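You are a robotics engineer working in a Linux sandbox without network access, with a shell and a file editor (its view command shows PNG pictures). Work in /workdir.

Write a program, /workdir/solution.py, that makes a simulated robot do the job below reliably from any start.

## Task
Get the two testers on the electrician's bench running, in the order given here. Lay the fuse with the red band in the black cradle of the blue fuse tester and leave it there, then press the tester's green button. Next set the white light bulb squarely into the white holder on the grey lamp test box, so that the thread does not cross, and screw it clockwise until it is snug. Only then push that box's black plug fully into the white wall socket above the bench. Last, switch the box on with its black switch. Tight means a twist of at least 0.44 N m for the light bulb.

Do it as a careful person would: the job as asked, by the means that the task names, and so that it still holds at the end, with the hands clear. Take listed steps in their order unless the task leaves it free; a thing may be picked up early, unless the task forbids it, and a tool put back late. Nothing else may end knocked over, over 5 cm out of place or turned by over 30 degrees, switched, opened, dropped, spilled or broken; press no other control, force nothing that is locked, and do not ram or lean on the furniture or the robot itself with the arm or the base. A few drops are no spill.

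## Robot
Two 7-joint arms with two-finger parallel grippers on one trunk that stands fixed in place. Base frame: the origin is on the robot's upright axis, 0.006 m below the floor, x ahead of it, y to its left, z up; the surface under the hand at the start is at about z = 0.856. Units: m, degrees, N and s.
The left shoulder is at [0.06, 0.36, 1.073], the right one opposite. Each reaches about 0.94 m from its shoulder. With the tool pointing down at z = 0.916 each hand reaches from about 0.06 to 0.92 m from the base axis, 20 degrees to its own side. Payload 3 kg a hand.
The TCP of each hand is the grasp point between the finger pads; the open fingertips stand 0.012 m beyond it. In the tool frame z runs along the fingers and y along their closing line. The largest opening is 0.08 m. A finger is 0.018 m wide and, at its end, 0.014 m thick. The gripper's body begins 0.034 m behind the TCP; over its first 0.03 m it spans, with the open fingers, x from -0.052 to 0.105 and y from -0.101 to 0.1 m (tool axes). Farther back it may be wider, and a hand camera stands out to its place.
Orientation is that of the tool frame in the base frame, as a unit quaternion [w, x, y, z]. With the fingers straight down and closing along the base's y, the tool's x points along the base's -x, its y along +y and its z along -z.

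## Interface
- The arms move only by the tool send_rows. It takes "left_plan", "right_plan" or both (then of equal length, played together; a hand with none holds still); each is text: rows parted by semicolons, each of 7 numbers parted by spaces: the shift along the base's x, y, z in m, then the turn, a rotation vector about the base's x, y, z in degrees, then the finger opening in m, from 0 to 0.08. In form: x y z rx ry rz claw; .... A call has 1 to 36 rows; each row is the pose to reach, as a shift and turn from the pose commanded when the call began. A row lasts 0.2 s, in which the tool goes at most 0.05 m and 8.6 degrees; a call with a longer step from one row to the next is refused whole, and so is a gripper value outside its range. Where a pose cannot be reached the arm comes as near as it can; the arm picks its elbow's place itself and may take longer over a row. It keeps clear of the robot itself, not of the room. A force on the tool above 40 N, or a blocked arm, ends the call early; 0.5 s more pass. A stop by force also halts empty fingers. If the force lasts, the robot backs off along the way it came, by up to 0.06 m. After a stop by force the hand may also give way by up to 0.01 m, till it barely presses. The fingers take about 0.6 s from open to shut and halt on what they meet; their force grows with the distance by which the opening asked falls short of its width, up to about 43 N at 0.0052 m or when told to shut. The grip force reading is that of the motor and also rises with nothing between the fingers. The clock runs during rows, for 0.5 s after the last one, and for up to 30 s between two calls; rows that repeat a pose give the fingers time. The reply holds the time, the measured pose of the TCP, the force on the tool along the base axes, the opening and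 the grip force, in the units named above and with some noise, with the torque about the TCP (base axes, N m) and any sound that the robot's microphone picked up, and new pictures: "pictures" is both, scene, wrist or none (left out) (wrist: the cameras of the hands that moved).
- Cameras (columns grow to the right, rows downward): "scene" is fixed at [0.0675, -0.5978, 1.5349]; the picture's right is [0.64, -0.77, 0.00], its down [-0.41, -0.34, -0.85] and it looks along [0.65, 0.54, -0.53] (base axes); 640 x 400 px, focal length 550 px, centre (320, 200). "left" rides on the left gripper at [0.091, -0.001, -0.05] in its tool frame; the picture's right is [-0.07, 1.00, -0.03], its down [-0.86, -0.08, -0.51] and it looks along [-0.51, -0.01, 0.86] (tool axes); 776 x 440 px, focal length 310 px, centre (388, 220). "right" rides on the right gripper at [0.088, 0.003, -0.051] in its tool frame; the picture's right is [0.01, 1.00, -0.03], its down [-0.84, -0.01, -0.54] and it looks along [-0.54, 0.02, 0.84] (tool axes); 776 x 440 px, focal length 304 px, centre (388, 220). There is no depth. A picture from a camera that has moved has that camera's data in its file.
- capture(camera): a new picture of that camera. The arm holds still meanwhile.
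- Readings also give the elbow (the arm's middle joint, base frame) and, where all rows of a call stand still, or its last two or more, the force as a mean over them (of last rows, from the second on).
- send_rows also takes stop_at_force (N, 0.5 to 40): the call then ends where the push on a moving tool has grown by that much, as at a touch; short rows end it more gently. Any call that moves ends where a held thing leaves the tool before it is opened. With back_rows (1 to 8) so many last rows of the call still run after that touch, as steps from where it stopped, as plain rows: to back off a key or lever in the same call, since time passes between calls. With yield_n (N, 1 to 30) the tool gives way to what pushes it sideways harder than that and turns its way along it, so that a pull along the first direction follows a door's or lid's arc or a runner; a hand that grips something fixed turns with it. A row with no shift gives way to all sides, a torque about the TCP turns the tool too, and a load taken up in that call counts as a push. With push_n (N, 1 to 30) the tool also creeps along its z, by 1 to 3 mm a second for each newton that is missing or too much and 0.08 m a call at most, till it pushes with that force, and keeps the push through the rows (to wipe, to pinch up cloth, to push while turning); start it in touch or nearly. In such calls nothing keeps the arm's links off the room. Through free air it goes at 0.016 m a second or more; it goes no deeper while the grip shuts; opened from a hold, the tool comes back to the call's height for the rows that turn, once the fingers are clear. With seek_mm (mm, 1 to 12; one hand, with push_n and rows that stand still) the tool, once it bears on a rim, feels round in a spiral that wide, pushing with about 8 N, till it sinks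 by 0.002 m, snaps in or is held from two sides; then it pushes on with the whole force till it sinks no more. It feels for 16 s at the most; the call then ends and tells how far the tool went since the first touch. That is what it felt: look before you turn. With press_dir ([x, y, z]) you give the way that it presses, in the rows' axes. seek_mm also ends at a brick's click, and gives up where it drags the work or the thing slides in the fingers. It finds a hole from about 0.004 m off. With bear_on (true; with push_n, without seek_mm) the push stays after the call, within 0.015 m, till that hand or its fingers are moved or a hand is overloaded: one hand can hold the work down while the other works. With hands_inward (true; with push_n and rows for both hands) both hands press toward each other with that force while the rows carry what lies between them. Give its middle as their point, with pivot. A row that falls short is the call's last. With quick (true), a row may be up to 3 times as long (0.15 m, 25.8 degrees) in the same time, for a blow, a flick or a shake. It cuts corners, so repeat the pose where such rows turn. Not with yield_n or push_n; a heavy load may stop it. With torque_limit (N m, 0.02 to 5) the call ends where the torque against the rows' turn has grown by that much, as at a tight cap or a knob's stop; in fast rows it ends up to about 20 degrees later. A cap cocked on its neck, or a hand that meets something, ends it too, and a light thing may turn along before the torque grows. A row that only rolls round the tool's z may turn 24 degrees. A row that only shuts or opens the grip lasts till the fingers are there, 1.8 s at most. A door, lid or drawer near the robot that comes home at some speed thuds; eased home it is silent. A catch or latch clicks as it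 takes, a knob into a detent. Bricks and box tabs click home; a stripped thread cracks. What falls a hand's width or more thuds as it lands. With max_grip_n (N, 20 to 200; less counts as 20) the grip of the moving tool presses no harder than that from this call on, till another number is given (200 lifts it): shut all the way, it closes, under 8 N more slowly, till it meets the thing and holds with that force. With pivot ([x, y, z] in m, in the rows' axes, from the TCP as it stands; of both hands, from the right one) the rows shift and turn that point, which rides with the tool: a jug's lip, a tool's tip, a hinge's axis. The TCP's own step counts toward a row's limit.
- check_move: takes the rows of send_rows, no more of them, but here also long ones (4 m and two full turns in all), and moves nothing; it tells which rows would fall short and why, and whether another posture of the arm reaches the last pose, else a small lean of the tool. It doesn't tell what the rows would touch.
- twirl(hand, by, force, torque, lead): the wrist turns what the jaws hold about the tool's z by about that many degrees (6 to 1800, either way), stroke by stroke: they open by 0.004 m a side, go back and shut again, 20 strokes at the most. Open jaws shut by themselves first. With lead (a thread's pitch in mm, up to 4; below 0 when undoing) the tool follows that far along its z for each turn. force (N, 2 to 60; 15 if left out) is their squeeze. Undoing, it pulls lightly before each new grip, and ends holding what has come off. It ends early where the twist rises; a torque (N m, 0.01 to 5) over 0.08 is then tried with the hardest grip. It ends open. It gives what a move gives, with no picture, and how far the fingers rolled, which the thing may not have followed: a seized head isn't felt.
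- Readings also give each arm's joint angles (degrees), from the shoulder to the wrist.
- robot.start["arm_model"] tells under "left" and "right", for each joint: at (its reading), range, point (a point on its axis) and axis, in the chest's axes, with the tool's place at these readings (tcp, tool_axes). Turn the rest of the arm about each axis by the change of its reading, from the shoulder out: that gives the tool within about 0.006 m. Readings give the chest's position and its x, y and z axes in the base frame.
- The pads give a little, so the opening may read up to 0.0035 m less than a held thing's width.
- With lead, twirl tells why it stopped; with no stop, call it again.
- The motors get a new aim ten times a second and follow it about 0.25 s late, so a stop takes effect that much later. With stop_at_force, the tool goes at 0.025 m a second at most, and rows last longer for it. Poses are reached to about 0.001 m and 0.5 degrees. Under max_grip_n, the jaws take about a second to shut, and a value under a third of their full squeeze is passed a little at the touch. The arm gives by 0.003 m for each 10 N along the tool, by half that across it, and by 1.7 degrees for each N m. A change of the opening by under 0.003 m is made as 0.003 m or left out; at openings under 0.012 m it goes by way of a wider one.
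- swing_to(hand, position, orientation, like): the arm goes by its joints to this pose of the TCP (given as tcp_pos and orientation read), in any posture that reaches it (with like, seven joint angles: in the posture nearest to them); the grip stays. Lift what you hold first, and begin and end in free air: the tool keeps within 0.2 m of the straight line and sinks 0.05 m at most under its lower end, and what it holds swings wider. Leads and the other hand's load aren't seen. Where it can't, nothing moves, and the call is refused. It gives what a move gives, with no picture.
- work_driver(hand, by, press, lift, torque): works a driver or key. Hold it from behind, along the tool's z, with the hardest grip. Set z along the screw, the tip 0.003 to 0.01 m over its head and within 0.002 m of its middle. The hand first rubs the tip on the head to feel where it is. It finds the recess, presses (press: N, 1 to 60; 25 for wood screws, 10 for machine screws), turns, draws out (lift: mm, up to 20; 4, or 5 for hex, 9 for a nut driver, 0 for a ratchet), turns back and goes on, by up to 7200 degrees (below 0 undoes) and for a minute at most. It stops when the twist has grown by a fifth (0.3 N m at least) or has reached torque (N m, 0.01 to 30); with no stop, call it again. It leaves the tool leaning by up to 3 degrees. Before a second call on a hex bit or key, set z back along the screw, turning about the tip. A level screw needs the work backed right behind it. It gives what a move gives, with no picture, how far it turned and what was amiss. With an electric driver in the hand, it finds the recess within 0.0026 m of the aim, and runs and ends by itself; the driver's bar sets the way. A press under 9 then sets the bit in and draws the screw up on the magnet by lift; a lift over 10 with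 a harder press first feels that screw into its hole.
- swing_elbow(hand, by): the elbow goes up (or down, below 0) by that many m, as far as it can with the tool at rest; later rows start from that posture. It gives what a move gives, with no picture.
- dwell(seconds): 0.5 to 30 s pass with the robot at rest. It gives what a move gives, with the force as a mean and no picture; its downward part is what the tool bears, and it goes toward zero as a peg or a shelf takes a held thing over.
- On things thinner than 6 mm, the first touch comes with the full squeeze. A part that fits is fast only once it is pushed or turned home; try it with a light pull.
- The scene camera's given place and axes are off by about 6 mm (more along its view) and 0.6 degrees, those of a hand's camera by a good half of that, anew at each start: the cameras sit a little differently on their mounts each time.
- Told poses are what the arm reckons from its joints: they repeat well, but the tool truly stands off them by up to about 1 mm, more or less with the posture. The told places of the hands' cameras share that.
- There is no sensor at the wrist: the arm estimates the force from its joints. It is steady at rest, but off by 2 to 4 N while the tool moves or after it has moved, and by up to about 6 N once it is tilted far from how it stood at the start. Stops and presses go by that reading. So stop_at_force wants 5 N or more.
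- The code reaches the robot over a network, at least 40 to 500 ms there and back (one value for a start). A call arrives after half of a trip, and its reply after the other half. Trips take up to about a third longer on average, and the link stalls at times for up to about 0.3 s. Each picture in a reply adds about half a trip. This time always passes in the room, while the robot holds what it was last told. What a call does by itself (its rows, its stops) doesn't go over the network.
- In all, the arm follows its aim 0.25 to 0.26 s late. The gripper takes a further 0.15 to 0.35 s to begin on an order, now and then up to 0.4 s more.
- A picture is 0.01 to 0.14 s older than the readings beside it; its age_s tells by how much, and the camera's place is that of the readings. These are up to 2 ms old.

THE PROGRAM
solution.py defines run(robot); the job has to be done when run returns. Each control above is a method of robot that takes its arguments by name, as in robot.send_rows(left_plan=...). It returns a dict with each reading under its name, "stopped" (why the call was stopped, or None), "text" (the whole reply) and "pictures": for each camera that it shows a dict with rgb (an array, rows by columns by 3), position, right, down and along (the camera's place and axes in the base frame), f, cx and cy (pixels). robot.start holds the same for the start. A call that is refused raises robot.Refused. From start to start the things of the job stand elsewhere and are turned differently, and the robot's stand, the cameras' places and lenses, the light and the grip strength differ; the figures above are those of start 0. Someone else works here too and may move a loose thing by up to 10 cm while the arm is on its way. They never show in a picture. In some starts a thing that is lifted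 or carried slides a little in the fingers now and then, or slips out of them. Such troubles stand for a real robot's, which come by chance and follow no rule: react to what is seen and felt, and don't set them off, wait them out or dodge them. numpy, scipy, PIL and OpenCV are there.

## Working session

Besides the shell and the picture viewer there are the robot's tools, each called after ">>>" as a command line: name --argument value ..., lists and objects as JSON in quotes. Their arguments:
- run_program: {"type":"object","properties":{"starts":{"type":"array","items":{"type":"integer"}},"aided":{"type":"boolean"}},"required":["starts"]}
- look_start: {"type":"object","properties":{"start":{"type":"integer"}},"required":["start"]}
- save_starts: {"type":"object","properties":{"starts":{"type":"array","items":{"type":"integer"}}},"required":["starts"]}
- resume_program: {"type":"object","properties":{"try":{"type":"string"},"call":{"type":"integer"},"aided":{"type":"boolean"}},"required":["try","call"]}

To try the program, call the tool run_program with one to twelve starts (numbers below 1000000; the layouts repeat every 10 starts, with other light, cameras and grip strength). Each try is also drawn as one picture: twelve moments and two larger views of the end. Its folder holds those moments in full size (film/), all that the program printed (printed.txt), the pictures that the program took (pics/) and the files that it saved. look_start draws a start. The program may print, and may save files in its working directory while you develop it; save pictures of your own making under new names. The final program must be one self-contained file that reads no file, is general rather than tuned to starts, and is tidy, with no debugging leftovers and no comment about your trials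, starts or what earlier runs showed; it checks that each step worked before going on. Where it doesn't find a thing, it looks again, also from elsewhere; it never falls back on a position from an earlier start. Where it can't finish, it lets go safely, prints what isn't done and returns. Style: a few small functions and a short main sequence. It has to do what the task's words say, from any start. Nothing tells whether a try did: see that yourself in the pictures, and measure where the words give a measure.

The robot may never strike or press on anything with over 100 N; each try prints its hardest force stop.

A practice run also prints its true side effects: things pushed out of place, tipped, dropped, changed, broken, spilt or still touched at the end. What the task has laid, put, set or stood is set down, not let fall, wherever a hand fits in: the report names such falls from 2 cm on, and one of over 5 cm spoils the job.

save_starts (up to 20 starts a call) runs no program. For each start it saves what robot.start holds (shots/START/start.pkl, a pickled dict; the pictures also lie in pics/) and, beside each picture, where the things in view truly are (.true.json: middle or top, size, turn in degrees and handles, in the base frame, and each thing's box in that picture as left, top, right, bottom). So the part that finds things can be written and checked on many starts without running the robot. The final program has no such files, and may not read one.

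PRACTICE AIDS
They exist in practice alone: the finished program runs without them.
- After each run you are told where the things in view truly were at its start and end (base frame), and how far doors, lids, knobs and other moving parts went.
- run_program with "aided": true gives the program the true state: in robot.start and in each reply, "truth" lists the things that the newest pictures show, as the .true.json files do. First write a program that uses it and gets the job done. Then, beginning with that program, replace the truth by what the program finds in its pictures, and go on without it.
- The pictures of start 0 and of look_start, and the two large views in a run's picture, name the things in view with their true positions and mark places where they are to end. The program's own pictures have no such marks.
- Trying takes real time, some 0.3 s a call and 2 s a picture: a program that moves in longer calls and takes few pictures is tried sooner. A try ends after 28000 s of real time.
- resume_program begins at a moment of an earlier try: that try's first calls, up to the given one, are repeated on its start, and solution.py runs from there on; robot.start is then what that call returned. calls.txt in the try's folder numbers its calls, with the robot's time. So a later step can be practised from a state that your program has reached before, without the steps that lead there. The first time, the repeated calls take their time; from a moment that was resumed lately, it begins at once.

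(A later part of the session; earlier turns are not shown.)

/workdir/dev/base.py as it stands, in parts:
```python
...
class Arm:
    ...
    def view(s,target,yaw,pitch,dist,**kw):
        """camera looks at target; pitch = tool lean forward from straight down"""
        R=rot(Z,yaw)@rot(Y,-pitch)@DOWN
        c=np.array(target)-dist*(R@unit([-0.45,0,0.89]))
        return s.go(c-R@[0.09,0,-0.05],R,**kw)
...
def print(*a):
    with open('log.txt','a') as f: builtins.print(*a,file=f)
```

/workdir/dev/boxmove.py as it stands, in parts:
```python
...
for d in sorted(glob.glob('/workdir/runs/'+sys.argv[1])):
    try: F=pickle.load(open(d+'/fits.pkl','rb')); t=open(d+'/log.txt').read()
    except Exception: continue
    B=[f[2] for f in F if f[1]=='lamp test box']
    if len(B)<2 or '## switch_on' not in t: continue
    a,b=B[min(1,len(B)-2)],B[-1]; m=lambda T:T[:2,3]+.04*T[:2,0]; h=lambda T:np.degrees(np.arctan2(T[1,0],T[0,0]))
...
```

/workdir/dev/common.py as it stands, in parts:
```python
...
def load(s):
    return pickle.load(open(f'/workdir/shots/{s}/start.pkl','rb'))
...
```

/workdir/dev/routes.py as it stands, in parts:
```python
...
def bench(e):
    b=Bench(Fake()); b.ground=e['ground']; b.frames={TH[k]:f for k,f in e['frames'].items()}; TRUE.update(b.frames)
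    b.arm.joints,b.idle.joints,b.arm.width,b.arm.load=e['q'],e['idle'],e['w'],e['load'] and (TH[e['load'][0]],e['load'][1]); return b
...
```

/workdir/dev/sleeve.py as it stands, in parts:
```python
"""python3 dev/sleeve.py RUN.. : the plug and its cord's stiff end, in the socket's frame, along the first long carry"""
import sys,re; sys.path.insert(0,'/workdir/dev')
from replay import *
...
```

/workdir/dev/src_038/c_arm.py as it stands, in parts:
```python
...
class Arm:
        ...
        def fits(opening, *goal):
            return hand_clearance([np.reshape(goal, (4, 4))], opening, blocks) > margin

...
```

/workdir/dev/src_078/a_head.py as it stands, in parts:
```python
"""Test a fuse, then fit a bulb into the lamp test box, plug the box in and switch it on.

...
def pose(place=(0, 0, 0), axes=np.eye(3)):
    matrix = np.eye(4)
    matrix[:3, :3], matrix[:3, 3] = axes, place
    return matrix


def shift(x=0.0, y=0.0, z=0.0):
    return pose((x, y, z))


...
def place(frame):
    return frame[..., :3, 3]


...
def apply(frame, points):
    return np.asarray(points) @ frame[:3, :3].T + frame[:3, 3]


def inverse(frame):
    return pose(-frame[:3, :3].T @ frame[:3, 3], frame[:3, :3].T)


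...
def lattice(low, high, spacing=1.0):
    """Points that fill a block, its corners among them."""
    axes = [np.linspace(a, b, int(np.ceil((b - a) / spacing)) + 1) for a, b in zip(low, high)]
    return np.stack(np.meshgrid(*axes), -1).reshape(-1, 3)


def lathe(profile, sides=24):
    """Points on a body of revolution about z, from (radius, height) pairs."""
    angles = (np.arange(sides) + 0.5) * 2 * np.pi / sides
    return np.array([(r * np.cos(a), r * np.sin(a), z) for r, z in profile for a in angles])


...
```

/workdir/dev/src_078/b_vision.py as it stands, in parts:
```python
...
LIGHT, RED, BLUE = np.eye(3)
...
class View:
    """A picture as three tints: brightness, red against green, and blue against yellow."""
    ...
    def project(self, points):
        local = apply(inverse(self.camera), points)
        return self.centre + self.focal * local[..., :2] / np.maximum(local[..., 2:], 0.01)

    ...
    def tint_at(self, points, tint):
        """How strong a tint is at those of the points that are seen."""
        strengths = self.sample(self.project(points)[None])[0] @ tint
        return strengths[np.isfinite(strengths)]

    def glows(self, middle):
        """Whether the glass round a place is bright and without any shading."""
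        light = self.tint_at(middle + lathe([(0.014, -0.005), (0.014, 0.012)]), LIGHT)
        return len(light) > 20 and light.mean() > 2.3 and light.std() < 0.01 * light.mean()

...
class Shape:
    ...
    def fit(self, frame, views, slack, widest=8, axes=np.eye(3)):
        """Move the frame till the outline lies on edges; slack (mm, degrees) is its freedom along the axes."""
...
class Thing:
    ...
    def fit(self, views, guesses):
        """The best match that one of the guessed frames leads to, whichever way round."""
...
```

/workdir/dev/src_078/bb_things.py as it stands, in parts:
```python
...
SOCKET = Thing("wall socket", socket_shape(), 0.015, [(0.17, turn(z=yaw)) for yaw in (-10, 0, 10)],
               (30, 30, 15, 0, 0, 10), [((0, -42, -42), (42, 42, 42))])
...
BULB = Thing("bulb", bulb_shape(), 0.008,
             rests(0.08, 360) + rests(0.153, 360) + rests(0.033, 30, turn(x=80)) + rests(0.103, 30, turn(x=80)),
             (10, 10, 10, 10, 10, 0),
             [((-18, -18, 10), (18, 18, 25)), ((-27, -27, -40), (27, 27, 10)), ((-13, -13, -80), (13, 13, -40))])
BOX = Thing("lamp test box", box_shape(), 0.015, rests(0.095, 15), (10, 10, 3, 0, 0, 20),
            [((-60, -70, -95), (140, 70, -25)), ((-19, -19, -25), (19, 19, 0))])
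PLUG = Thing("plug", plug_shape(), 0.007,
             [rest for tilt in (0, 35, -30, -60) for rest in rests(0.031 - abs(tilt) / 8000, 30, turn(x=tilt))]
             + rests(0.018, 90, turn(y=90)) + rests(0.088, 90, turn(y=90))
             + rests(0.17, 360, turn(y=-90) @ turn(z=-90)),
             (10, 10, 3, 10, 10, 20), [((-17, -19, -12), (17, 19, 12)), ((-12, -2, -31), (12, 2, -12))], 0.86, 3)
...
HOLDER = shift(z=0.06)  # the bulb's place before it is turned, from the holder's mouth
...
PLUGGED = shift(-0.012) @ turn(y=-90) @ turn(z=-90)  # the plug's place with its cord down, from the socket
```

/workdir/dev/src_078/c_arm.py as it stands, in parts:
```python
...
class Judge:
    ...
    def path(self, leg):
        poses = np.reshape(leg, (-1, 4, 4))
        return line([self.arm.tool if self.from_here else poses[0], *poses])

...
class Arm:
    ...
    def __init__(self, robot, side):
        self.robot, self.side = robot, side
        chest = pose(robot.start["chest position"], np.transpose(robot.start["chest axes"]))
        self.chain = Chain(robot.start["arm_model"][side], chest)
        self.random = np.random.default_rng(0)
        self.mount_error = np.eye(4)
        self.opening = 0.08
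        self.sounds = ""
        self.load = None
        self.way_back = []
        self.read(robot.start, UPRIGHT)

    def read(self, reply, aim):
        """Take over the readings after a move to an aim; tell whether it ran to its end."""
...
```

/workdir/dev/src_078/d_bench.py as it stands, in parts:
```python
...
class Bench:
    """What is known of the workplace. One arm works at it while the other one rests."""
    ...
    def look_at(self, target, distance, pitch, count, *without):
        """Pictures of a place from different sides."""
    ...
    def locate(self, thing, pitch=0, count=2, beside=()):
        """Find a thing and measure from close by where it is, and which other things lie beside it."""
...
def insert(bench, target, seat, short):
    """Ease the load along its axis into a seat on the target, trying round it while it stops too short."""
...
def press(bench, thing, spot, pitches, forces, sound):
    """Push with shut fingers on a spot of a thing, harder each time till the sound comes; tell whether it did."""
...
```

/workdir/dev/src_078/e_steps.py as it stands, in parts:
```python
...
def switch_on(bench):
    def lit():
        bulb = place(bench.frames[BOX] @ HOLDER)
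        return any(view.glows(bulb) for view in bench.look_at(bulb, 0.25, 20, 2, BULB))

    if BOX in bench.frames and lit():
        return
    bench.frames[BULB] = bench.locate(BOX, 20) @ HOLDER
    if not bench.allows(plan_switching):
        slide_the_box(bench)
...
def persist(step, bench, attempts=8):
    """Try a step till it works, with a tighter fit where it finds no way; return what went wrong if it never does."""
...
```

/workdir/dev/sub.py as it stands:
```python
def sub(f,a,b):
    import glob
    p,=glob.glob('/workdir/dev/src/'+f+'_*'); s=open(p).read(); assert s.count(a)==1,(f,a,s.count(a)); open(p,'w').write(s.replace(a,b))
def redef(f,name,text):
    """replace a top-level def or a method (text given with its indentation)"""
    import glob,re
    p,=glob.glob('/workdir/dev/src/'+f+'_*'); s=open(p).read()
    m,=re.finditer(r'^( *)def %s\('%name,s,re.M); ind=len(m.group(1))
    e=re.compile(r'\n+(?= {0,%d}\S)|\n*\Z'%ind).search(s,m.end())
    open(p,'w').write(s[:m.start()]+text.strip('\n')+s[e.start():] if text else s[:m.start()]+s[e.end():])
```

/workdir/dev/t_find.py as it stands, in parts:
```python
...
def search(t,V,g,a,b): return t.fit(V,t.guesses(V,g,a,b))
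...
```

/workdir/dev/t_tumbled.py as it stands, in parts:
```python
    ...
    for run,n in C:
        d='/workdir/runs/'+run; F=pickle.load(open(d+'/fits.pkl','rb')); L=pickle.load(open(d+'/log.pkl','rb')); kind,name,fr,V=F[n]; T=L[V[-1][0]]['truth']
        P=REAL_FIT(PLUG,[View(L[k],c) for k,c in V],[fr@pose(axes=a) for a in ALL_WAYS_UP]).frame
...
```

View /tmp/m.png

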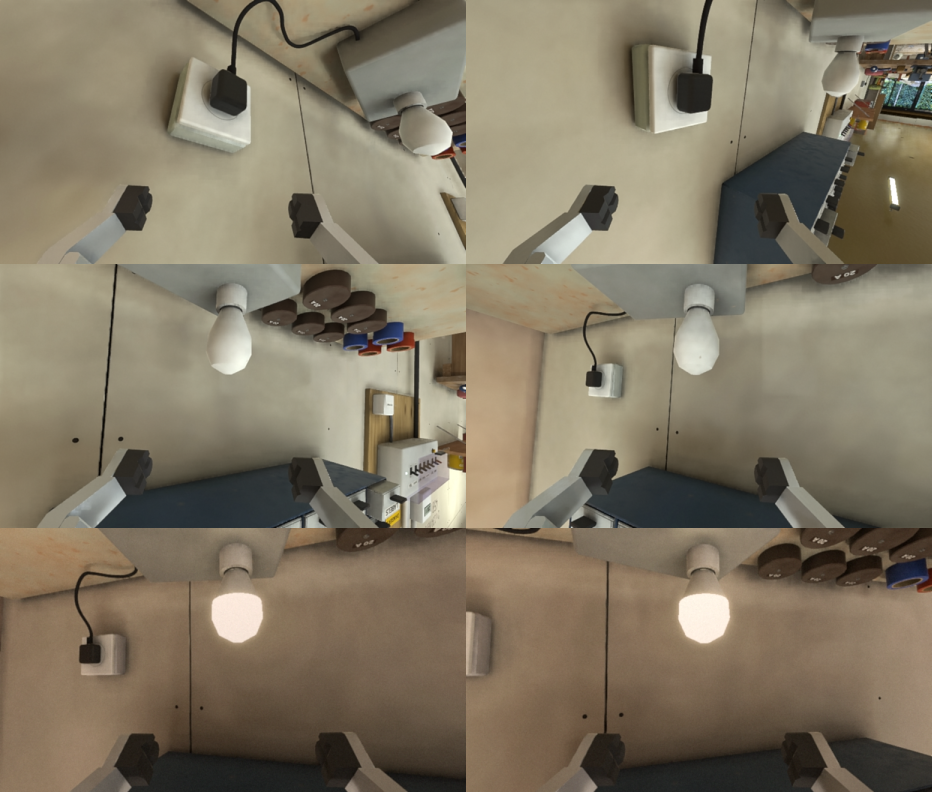

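```bash
cd /workdir && cat > dev/glowset.py <<'E'
"""features of the bulb in all pictures that were tested for glow"""
import sys,glob,re,pickle,json; sys.path.insert(0,'/workdir/dev'); 
exec(''.join(open(f).read() for f in sorted(glob.glob('/workdir/dev/src/[ab]_*'))))
out=[]
for d in sorted(glob.glob('/workdir/runs/0[5-7]*')):
    try: t=open(d+'/log.txt').read(); F=pickle.load(open(d+'/fits.pkl','rb'))
    except Exception: continue
    if '# glows' not in t: continue
    L=pickle.load(open(d+'/log.pkl','rb'))
    for m in re.finditer(r'picture (\d+)\n# glows',t):
        k=int(m[1]); B=[f for f in F if f[1]=='lamp test box' and f[0]=='fit' and f[3][-1][0]<k]
        if not B: continue
        j,cam=B[-1][3][-1]; told=lambda p:pose(p['position'],np.transpose([p[a] for a in('right','down','along')]))
        fix=inverse(told(L[j]))@cam; after=bool(re.search(r"'stop_at_force': 8\}",t[t.index('## switch_on'):m.start()])) if '## switch_on' in t else True
        for p in L[k-1:k+1]: out.append((d.split('/')[-1],k,after,{a:p[a] for a in('rgb','f','cx','cy')},told(p)@fix,apply(B[-1][2],(0,0,.06))))
pickle.dump(out,open('/tmp/glow.pkl','wb')); print(len(out))
E
python3 dev/glowset.py 2>&1 | tail -3 | cut -c1-200; cat > /tmp/g.py <<'E'
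import sys,glob,pickle
exec(''.join(open(f).read() for f in sorted(glob.glob('/workdir/dev/src/[ab]_*'))))
R=[]
for d,k,after,p,cam,m in pickle.load(open('/tmp/glow.pkl','rb')):
    v=View(p,cam); g=v.tint_at(m+lathe([(0.014,-0.005),(0.014,0.012)]),LIGHT); w=v.tint_at(m+lathe([(0.017,-0.016),(0.017,0.006)]),LIGHT)
    n=v.tint_at(m+lathe([(0.012,-0.076)]),LIGHT)
    px=np.int32(v.project(m+lathe([(0.017,-0.016),(0.017,0.006)]))).clip(0,(775,439)); raw=p['rgb'][px[:,1],px[:,0]].max(1)
    q=np.percentile(w,[15,85])
    R.append((after,g.mean(),g.std()/g.mean(),w.std()/w.mean(),1-q[0]/q[1],np.median(w)/np.median(n),np.percentile(raw,25),d,k))
for a in(0,1):
    X=np.array([r[1:7] for r in R if r[0]==a]); print(a,len(X)); print(np.percentile(X,[0,1,5,50,95,99,100],axis=0).round(4))
for r in R:
    if r[0] and (r[3]>.01 or r[6]<235) or not r[0] and (r[3]<.012 or r[6]>215): print(r[0],np.round(r[1:7],3),r[7:])
E
python3 -c "
import numpy as np; np.set_printoptions(suppress=True); exec(open('/tmp/g.py').read())" 2>&1 | tail -50 | cut -c1-160
```

```text
276
0 138
[[  1.777    0.0075   0.0085   0.0169   0.9189  84.    ]
 [  1.9365   0.009    0.0094   0.0186   0.9483  98.6475]
 [  2.0646   0.0141   0.0218   0.0459   1.0177 104.9625]
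 [  2.323    0.0691   0.0715   0.1505   1.1785 142.375 ]
 [  2.6753   0.1134   0.1458   0.2657   1.3871 198.7875]
 [  2.7517   0.2068   0.1707   0.3795   1.4494 213.835 ]
 [  2.7578   0.2805   0.1762   0.3956   1.5376 219.5   ]]
1 138
[[  2.4801   0.0004   0.0003   0.0006   1.076  223.    ]
 [  2.5784   0.0004   0.0003   0.0007   1.179  223.    ]
 [  2.7835   0.0005   0.0005   0.0008   1.2387 230.7   ]
 [  2.928    0.0012   0.0012   0.0025   1.3459 254.    ]
 [  3.1019   0.0027   0.0029   0.006    1.5954 255.    ]
 [  3.1323   0.0033   0.0034   0.0069   1.6595 255.    ]
 [  3.1475   0.0036   0.0038   0.0084   1.6905 255.    ]]
True [  2.907   0.002   0.002   0.005   1.247 227.   ] ('058_start17', 23)
False [  2.683   0.019   0.022   0.046   1.206 219.5  ] ('060_start101', 46)
False [  2.43    0.016   0.02    0.047   1.142 215.5  ] ('060_start106', 59)
True [  2.997   0.001   0.001   0.001   1.287 229.   ] ('064_start111', 50)
True [  2.843   0.002   0.002   0.004   1.238 226.   ] ('064_start113', 52)
True [  2.849   0.002   0.002   0.004   1.562 223.   ] ('064_start113', 52)
False [ 1.982  0.008  0.011  0.018  1.015 99.75 ] ('064_start117', 48)
False [  2.094   0.015   0.009   0.022   1.009 115.   ] ('064_start117', 48)
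True [  2.957   0.001   0.001   0.002   1.268 232.   ] ('064_start118', 64)
True [  3.001   0.001   0.001   0.003   1.449 233.   ] ('066_start116', 127)
True [  3.103   0.002   0.002   0.004   1.393 225.   ] ('066_start124', 60)
True [  3.048   0.001   0.001   0.002   1.595 234.   ] ('066_start129', 56)
True [  3.033   0.001   0.001   0.003   1.331 233.   ] ('069_start131', 50)
False [  2.071   0.008   0.008   0.017   1.036 118.   ] ('069_start137', 55)
True [  3.097   0.002   0.003   0.006   1.378 223.   ] ('070_start141', 50)
True [  3.102   0.002   0.002   0.004   1.279 223.   ] ('070_start146', 52)
True [  3.049   0.002   0.002   0.003   1.487 234.   ] ('070_start146', 52)
False [  2.004   0.013   0.01    0.021   0.96  125.   ] ('073_start147', 46)
True [  2.88    0.002   0.002   0.004   1.242 231.   ] ('074_start158', 64)
True [  2.837   0.004   0.003   0.007   1.422 232.   ] ('076_start212', 67)
False [  2.073   0.01    0.01    0.019   1.019 147.   ] ('076_start217', 48)
```

```bash
cd /workdir && python3 - <<'E'
import sys; sys.path.insert(0,'dev')
from sub import *
sub('b','''lathe([(0.014, -0.005), (0.014, 0.012)]), LIGHT)
        return len(light) > 20 and light.mean() > 2.3 and light.std() < 0.01 * light.mean()''','''lathe([(0.017, -0.016), (0.017, 0.006)]), LIGHT)
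        return len(light) > 20 and light.mean() > 2.3 and light.std() < 0.007 * light.mean()''')
sub('e','''        bulb = place(bench.frames[BOX] @ HOLDER)
        return any(view.glows(bulb) for view in bench.look_at(bulb, 0.25, 20, 2, BULB))

    if BOX in bench.frames and lit():
        return
    bench.frames[BULB] = bench.locate(BOX, 20) @ HOLDER
''','''        bulb = place(bench.frames[BULB])
        return all(view.glows(bulb) for view in bench.look_at(bulb, 0.25, 20, 2, BULB))

    bench.frames[BULB] = bench.locate(BOX, 20) @ HOLDER
    if lit():
        return
''')
E
sed -i 's/(0.014,-0.005),(0.014,0.012)/(0.017,-0.016),(0.017,0.006)/' dev/dbg*.py
python3 - <<'E' 2>&1 | tail
import glob,json,cv2
exec(''.join(open(f).read() for f in sorted(glob.glob('/workdir/dev/src/[ab]_*'))))
for n in (265,271):
    p=json.load(open(f'/workdir/runs/078_start301/pics/{n}_right.json')); p['rgb']=cv2.imread(f'/workdir/runs/078_start301/pics/{n}_right.png')[...,::-1]
    v=View(p,pose(p['position'],np.transpose([p[a] for a in('right','down','along')])))
    m=np.array([.752,-.111,.893+.082])-.04*np.array([np.cos(np.radians(-107)),np.sin(np.radians(-107)),0])
    for pr in ([(0.014,-0.005),(0.014,0.012)],[(0.017,-0.016),(0.017,0.006)]):
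        l=v.tint_at(m+lathe(pr),LIGHT); print(n,l.mean(),l.std()/l.mean())
E
cat > dev/x_depth.py <<'E'

def run(robot):
    b=Bench(robot); b.screwed=260; log(persist(find_the_bench,b,2)); b.frames[BULB]=b.frames[BOX]@HOLDER
    log(persist(switch_on,b,2)); log('again'); log(persist(switch_on,b,1))
    for k in range(2):
        log('proud',place(inverse(b.frames[SOCKET] @ PLUGGED) @ b.locate(PLUG, 25, 3)))
        log([t for t in robot.capture(camera='right')['truth'] if 'box plug' in str(t) or 'box socket' in str(t)])
        if not k: log('snap',press(b, PLUG, shift(z=0.012), (-44, -32, -20, 20, 32, 44), [38], "snap"))
E
dev/mk dev/x_depth.py && echo built
```

```text
265 2.355624074737231 0.06742832419681072
265 2.262513019144535 0.0885262736452774
271 2.4192052334547043 0.035807360889854575
271 2.3398184031248093 0.04807620652724058
built
```

```bash
cd /workdir && python3 - <<'E' 2>&1 | tail -20
import glob,json,cv2
exec(''.join(open(f).read() for f in sorted(glob.glob('/workdir/dev/src/[ab]_*'))))
V=[];I=[]
for n in (265,271):
    p=json.load(open(f'/workdir/runs/078_start301/pics/{n}_right.json')); p['rgb']=cv2.imread(f'/workdir/runs/078_start301/pics/{n}_right.png')[...,::-1]
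    V.append(View(p,pose(p['position'],np.transpose([p[a] for a in('right','down','along')])))); I.append(np.ascontiguousarray(p['rgb'][...,::-1]))
m0=np.array([.752,-.111,.893+.082])-.04*np.array([np.cos(np.radians(-107)),np.sin(np.radians(-107)),0])
for v,im in zip(V,I):
    f=BULB.shape.fit(pose(m0),[v],(6,6,6,1,1,0),20); m=place(f.frame)+(0,0,.0035); print('fit',f.support,(m-m0).round(4))
    for dz in (0,.003,.006):
      print(dz,[(round(float(l.mean()),2),round(float(l.std()/l.mean()),4)) for pr in ([(0.014,-0.005),(0.014,0.012)],[(0.017,-0.016),(0.017,0.006)]) for l in [v.tint_at(m+(0,0,dz)+lathe(pr),LIGHT)]])
E
```

```text
Traceback (most recent call last):
  File "<stdin>", line 9, in <module>
NameError: name 'BULB' is not defined
```

>>> resume_program --try "078_start301" --call 236 --aided true

```text
start 301: the program crashed; ended at 525 s after 22 calls; force stops 1, the hardest at 44 N; side effects: none; picture: runs/079_start301/film.png
truly, at the start (base frame, m): red fuse middle [0.589, 0.087, 0.855], turned 59.0 degrees; fuse cradle top [0.456, 0.27, 0.887], turned -94.0 degrees; fuse test button middle [0.537, 0.218, 0.891], slid to -0.0 (shut 0.0, open 0.004); lamp test box middle [0.752, -0.11, 0.893], turned -107.0 degrees; lamp test box plug middle [0.821, -0.34, 0.867], turned -61.0 degrees; lamp test box socket middle [0.857, -0.409, 1.016], turned -92.0 degrees; lamp test switch middle [0.659, -0.135, 0.875], turned to -0.0 degrees (shut 0.0, open 50.0); earths drawer middle [0.799, -0.207, 1.368], slid to 0.0 (shut 0.0, open 0.128); saddles drawer middle [0.799, -0.207, 1.303], slid to -0.0 (shut 0.0, open 0.128); clips drawer middle [0.799, -0.207, 1.433], slid to 0.0 (shut 0.0, open 0.128); pins packet middle [0.763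, -0.005, 1.366], turned -96.0 degrees; markers drawer middle [0.799, -0.207, 1.238], slid to -0.0 (shut 0.0, open 0.128); crimps drawer middle [0.777, -0.106, 1.303], slid to 0.0254 (shut 0.0, open 0.128); pins drawer middle [0.78, -0.006, 1.368], slid to 0.0253 (shut 0.0, open 0.128); markers packet middle [0.822, -0.207, 1.236], turned -88.0 degrees; studs drawer middle [0.802, -0.107, 1.368], slid to 0.0 (shut 0.0, open 0.128)
truly, at the end (base frame, m): red fuse middle [0.459, 0.265, 0.896], turned 83.0 degrees; fuse cradle top [0.456, 0.27, 0.887], turned -94.0 degrees; fuse test button middle [0.538, 0.218, 0.892], slid to -0.0 (shut 0.0, open 0.004); lamp test box middle [0.752, -0.111, 0.893], turned -107.0 degrees; lamp test box plug middle [0.841, -0.408, 1.016], turned -92.0 degrees; lamp test box socket middle [0.857, -0.409, 1.016], turned -92.0 degrees; lamp test switch middle [0.659, -0.135, 0.875], turned to -0.0 degrees (shut 0.0, open 50.0); single back box middle [0.361, -0.125, 0.863], turned -92.0 degrees; double socket plate middle [0.366, -0.291, 0.859], turned -91.0 degrees; double socket plate middle [0.367, -0.291, 0.85], turned -94.0 degrees; single back box middle [0.462, -0.125, 0.863], turned -82.0 degrees; double socket plate middle [0.466, -0.295, 0.859], turned -90.0 degrees; voltage pen middle [0.47, 0.472, 0.855], turned -82.0 degrees; double socket plate middle [0.464, -0.293, 0.85], turned -93.0 degrees; single back box middle [0.361, -0.026, 0.863], turned -90.0 degrees; single back box middle [0.451, -0.031, 0.863], turned -96.0 degrees
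truly, parts that move: fuse test button slides from 0 (shut) to 4 (open) mm: -0 at the start, -0 to 3 on the way, -0 at the end; lamp test switch turns from 0 (shut) to 50 (open) degrees: -0 at the start, -0 to -0 on the way, -0 at the end; earths drawer slides from 0 (shut) to 128 (open) mm: 0 at the start, 0 to 0 on the way, 0 at the end; saddles drawer slides from 0 (shut) to 128 (open) mm: -0 at the start, -0 to -0 on the way, -0 at the end; clips drawer slides from 0 (shut) to 128 (open) mm: 0 at the start, 0 to 0 on the way, 0 at the end; markers drawer slides from 0 (shut) to 128 (open) mm: -0 at the start, -0 to -0 on the way, -0 at the end; crimps drawer slides from 0 (shut) to 128 (open) mm: 25.4 at the start, 25.4 to 25.4 on the way, 25.4 at the end; pins drawer slides from 0 (shut) to 128 (open) mm: 25.3 at the start, 25.3 to 25.3 on the way, 25.3 at the end
      [ 0.   ,  0.   ,  1.   ,  0.   ],
       [ 0.   ,  0.   ,  0.   ,  1.   ]])), (0.095, array([[-0.9659, -0.2588,  0.    ,  0.    ],
       [ 0.2588, -0.9659,  0.    ,  0.    ],
       [ 0.    ,  0.    ,  1.    ,  0.    ],
       [ 0.    ,  0.    ,  0.    ,  1.    ]])), (0.095, array([[-1., -0.,  0.,  0.],
       [ 0., -1.,  0.,  0.],
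       [ 0.,  0.,  1.,  0.],
       [ 0.,  0.,  0.,  1.]])), (0.095, array([[-0.9659,  0.2588,  0.    ,  0.    ],
       [-0.2588, -0.9659,  0.    ,  0.    ],
       [ 0.    ,  0.    ,  1.    ,  0.    ],
       [ 0.    ,  0.    ,  0.    ,  1.    ]])), (0.095, array([[-0.866,  0.5  ,  0.   ,  0.   ],
       [-0.5  , -0.866,  0.   ,  0.   ],
       [ 0.   ,  0.   ,  1.   ,  0.   ],
       [ 0.   ,  0.   ,  0.   ,  1.   ]])), (0.095, array([[-0.7071,  0.7071,  0.    ,  0.    ],
       [-0.7071, -0.7071,  0.    ,  0.    ],
       [ 0.    ,  0.    ,  1.    ,  0.    ],
       [ 0.    ,  0.    ,  0.    ,  1.    ]])), (0.095, array([[-0.5  ,  0.866,  0.   ,  0.   ],
       [-0.866, -0.5  ,  0.   ,  0.   ],
       [ 0.   ,  0.   ,  1.   ,  0.   ],
       [ 0.   ,  0.   ,  0.   ,  1.   ]])), (0.095, array([[-0.2588,  0.9659,  0.    ,  0.    ],
       [-0.9659, -0.2588,  0.    ,  0.    ],
       [ 0.    ,  0.    ,  1.    ,  0.    ],
       [ 0.    ,  0.    ,  0.    ,  1.    ]])), (0.095, array([[-0.,  1.,  0.,  0.],
       [-1., -0.,  0.,  0.],
       [ 0.,  0.,  1.,  0.],
       [ 0.,  0.,  0.,  1.]])), (0.095, array([[ 0.2588,  0.9659,  0.    ,  0.    ],
       [-0.9659,  0.2588,  0.    ,  0.    ],
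       [ 0.    ,  0.    ,  1.    ,  0.    ],
       [ 0.    ,  0.    ,  0.    ,  1.    ]])), (0.095, array([[ 0.5  ,  0.866,  0.   ,  0.   ],
       [-0.866,  0.5  ,  0.   ,  0.   ],
       [ 0.   ,  0.   ,  1.   ,  0.   ],
       [ 0.   ,  0.   ,  0.   ,  1.   ]])), (0.095, array([[ 0.7071,  0.7071,  0.    ,  0.    ],
       [-0.7071,  0.7071,  0.    ,  0.    ],
       [ 0.    ,  0.    ,  1.    ,  0.    ],
       [ 0.    ,  0.    ,  0.    ,  1.    ]])), (0.095, array([[ 0.866,  0.5  ,  0.   ,  0.   ],
       [-0.5  ,  0.866,  0.   ,  0.   ],
       [ 0.   ,  0.   ,  1.   ,  0.   ],
       [ 0.   ,  0.   ,  0.   ,  1.   ]])), (0.095, array([[ 0.9659,  0.2588,  0.    ,  0.    ],
       [-0.2588,  0.9659,  0.    ,  0.    ],
       [ 0.    ,  0.    ,  1.    ,  0.    ],
       [ 0.    ,  0.    ,  0.    ,  1.    ]]))], slack=(10, 10, 3, 0, 0, 20), bulk=[((-60, -70, -95), (140, 70, -25)), ((-19, -19, -25), (19, 19, 0))], lookalike=0, play=1)
```

```bash
cd /workdir && grep -vE 'picture' runs/079_start301/log.txt | sed -E 's/q \[[^]]*\]//; s/M \[[^]]*\]//' | cut -c1-150 | head -40; python3 - <<'E' 2>&1 | tail -20 | cut -c1-200
import glob,json,cv2
exec(''.join(open('/workdir/dev/src/'+f).read() for f in ('a_head.py','b_vision.py','bb_things.py')))
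V=[];I=[]
for n in (265,271):
    p=json.load(open(f'/workdir/runs/078_start301/pics/{n}_right.json')); p['rgb']=cv2.imread(f'/workdir/runs/078_start301/pics/{n}_right.png')[...,::-1]
    V.append(View(p,pose(p['position'],np.transpose([p[a] for a in('right','down','along')])))); I.append(np.ascontiguousarray(p['rgb'][...,::-1]))
m0=np.array([.752,-.111,.893+.082])-.04*np.array([np.cos(np.radians(-107)),np.sin(np.radians(-107)),0])
for v,im in zip(V,I):
    f=BULB.shape.fit(pose(m0),[v],(6,6,6,1,1,0),20); m=place(f.frame)+(0,0,.0035); print('fit',f.support,(m-m0).round(4))
    for dz in (0,.003,.006):
      print(dz,[(round(float(l.mean()),2),round(float(l.std()/l.mean()),4)) for pr in ([(0.014,-0.005),(0.014,0.012)],[(0.017,-0.016),(0.017,0.006)]) for l in [v.tint_at(m+(0,0,dz)+lathe(pr),LIGHT)]])
E
```

```text
## find_the_bench call 0 cpu 1
.1 send_rows l t 472.7 [0.3401, 0.42, 1.2497] F [-1.0, 2.8, 0.3]  w 0.08     
# calib left sup 0.64 ev 28 [-5.4  1.8  2.4]
.3 send_rows r t 474.9 [0.3411, -0.4206, 1.2499] F [1.4, 1.1, 0.5]  w 0.08     
# calib right sup 0.73 ev 36 [0.7 3.3 1.4]
.5 send_rows r t 477.7 [0.3409, -0.5404, 1.2497] F [1.5, 0.4, -0.1]  w 0.08     
.7 send_rows r t 480.8 [0.3408, -0.3709, 1.2498] F [1.2, -1.1, 0.1]  w 0.08     
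.9 send_rows r t 483.3 [0.3407, -0.2014, 1.25] F [2.3, 0.8, 0.3]  w 0.08     
#0 [10] fit wall socket sup 0.80 ev 93 err [9.8 0.2 1.7] yaw 178 tilt 0.0 (true -92 90)
#1 [10] fit lamp test box sup 0.26 ev -46 err [ 472.1 -358.4    5.4] yaw 173 tilt 0.0 (true -107 0)
#2 [10] fit bulb sup 0.38 ev 12 [ 1.133 -0.402  0.944] yaw -117 tilt 71.5
#3 [10] fit plug sup 0.77 ev 156 err [-15.6   1.1   1.9] yaw 86 tilt 94.5 (true -92 90)
#! FAILED the right hand finds no clear way
.11 send_rows r t 506.6 [0.3408, -0.2017, 1.25] F [2.4, 0.8, 0.2]  w 0.08     
#! FAILED the right hand finds no clear way
.12 send_rows r t 511.5 [0.3329, -0.2018, 1.2889] F [2.2, -0.6, 0.2]  w 0.08   {'stop_at_force': 10}  
## find_the_bench call 12 cpu 24
.13 send_rows l t 513.0 [0.3402, 0.4202, 1.2502] F [-0.3, 2.0, 1.1]  w 0.08     
# calib left sup 0.71 ev 34 [-5.6  1.9  2.2]
.15 send_rows r t 516.9 [0.3403, -0.4206, 1.2498] F [3.3, 0.3, 0.2]  w 0.08     
# calib right sup 0.73 ev 36 [0.9 3.4 1.7]
.17 send_rows r t 519.5 [0.3406, -0.5402, 1.2504] F [2.3, 0.1, -0.4]  w 0.08     
.19 send_rows r t 522.0 [0.3406, -0.3704, 1.2498] F [2.4, 0.4, 0.2]  w 0.08     
.21 send_rows r t 524.4 [0.3401, -0.2002, 1.2502] F [2.5, -0.2, -0.3]  w 0.08     
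#4 [22] fit wall socket sup 0.80 ev 124 err [9.2 0.1 2. ] yaw 177 tilt 0.0 (true -92 90)
#5 [22] fit lamp test box sup 0.20 ev -103 err [ 470.2 -347.6    8.5] yaw 175 tilt 0.0 (true -107 0)
#6 [22] fit bulb sup 0.29 ev -17 [ 1.138 -0.455  0.943] yaw -74 tilt 71.0
#7 [22] fit plug sup 0.79 ev 184 err [-16.   -0.2   0.8] yaw 91 tilt 92.4 (true -92 90)
#! FAILED the right hand finds no clear way
the right hand finds no clear way
fit 0.11580318452568732 [-0.0037 -0.0025  0.0019]
0 [(2.35, 0.0689), (2.26, 0.0914)]
0.003 [(2.38, 0.0652), (2.29, 0.0886)]
0.006 [(2.41, 0.0612), (2.32, 0.0854)]
fit 0.17595606614865356 [-0.0087  0.0049  0.0043]
0 [(2.42, 0.0368), (2.34, 0.0528)]
0.003 [(2.45, 0.0336), (2.37, 0.0479)]
0.006 [(2.47, 0.0281), (2.39, 0.0459)]
```

```bash
cd /workdir && python3 - <<'E' 2>&1 | tail -20 | cut -c1-200
import glob,json,cv2
exec(''.join(open('/workdir/dev/src/'+f).read() for f in ('a_head.py','b_vision.py','bb_things.py')))
m0=np.array([.752,-.111,.893+.082])-.04*np.array([np.cos(np.radians(-107)),np.sin(np.radians(-107)),0]); o=[]
for n in (265,271):
    p=json.load(open(f'/workdir/runs/078_start301/pics/{n}_right.json')); im=cv2.imread(f'/workdir/runs/078_start301/pics/{n}_right.png'); p['rgb']=im[...,::-1].copy()
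    v=View(p,pose(p['position'],np.transpose([p[a] for a in('right','down','along')])))
    big=cv2.resize(im[20:220,290:490],None,fx=2.5,fy=2.5)
    for q in v.project(m0+lathe([(0.014,-0.005),(0.014,0.012)])): cv2.circle(big,tuple(np.int32((q-(290,20))*2.5).tolist()),1,(0,0,255))
    o.append(big)
    S=[(round(float(l.std()/l.mean()),4),round(float(l.mean()),2),(d*1000).round().tolist()) for d in lattice((-.03,)*3,(.03,)*3,.005) for l in [v.tint_at(m0+d+lathe([(0.014,-0.005),(0.014,0.012)]),LIGHT)] if l.mean()>2.3]
    print(sorted(S)[:3])
cv2.imwrite('/tmp/m.png',np.hstack(o))
E
tail -16 runs/078_start301/calls.txt; ls runs/078_start301/pics/*.png | wc -l; grep -c capture runs/078_start301/calls.txt
```

```text
[(0.0252, 2.61, [25.0, 30.0, 10.0]), (0.0256, 2.62, [30.0, 30.0, 15.0]), (0.0257, 2.59, [25.0, 30.0, 5.0])]
[(0.0056, 2.56, [30.0, -20.0, 25.0]), (0.0062, 2.55, [10.0, -10.0, 30.0]), (0.0068, 2.56, [25.0, -20.0, 25.0])]
221 444.2 s swing_to
222 446.0 s swing_to
223 446.2 s capture
224 452.4 s swing_to
225 454.2 s swing_to
226 455.4 s swing_to
227 456.5 s swing_to
228 456.7 s capture
229 458.8 s swing_to
230 460.9 s swing_to
231 462.9 s swing_to
232 464.9 s swing_to
233 465.2 s capture
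234 467.8 s swing_to
235 469.7 s swing_to
236 471.6 s swing_to
47
44
```

View /tmp/m.png

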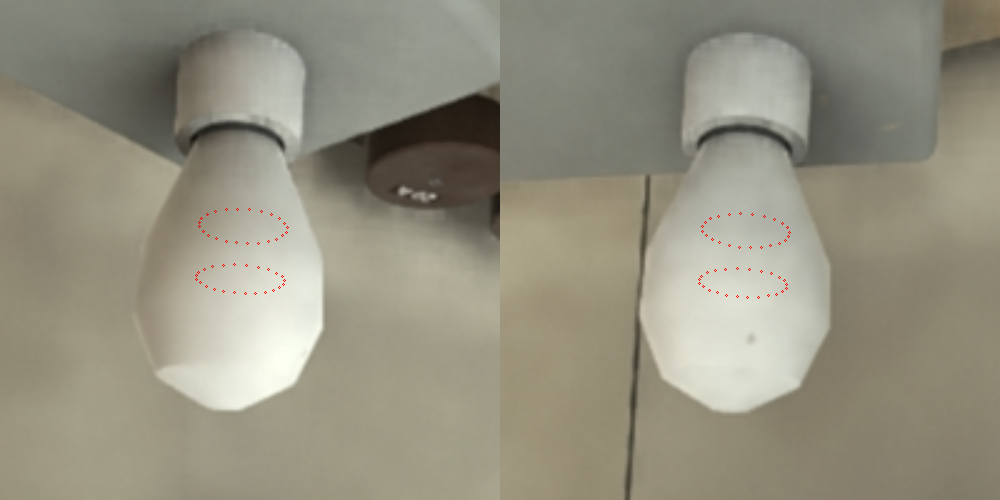

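```bash
cd /workdir && cat > /tmp/g2.py <<'E'
import glob,json,cv2,pickle
exec(''.join(open('/workdir/dev/src/'+f).read() for f in ('a_head.py','b_vision.py','bb_things.py')))
np.set_printoptions(suppress=True)
m0=np.array([.752,-.111,1.0005])-.04*np.array([np.cos(np.radians(-107)),np.sin(np.radians(-107)),0]); D=pickle.load(open('/tmp/glow.pkl','rb'))
for n in (265,271):
    p=json.load(open(f'/workdir/runs/078_start301/pics/{n}_right.json')); p['rgb']=cv2.imread(f'/workdir/runs/078_start301/pics/{n}_right.png')[...,::-1]
    D.append(('301',n,False,p,pose(p['position'],np.transpose([p[a] for a in('right','down','along')])),m0))
PR=[[(0.014,-0.005),(0.014,0.012)],[(0.017,-0.016),(0.017,0.006)],[(0.017,-0.02),(0.02,-0.005),(0.014,0.012)]]; R=[]
for d,k,after,p,cam,m in D:
    v=View(p,cam); R.append([after]+[l.std()/l.mean() if l.mean()>2.3 else 1 for pr in PR for l in [v.tint_at(m+lathe(pr),LIGHT)]])
R=np.array(R); print('301',R[-2:].round(4)); print('lit max',R[R[:,0]==1].max(0).round(4)); print('unlit min',R[R[:,0]==0].min(0).round(4)); P=R.reshape(-1,2,4).max(1); print('unlit pairs',P[P[:,0]==0].min(0).round(4))
E
python3 /tmp/g2.py 2>&1 | tail
```

```text
301 [[0.     0.0476 0.0652 0.0679]
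 [0.     0.0117 0.0258 0.0272]]
lit max [1.     0.0036 0.0038 0.0046]
unlit min [0.     0.0112 0.0197 0.0239]
unlit pairs [0.     0.0243 0.0364 0.0411]
```

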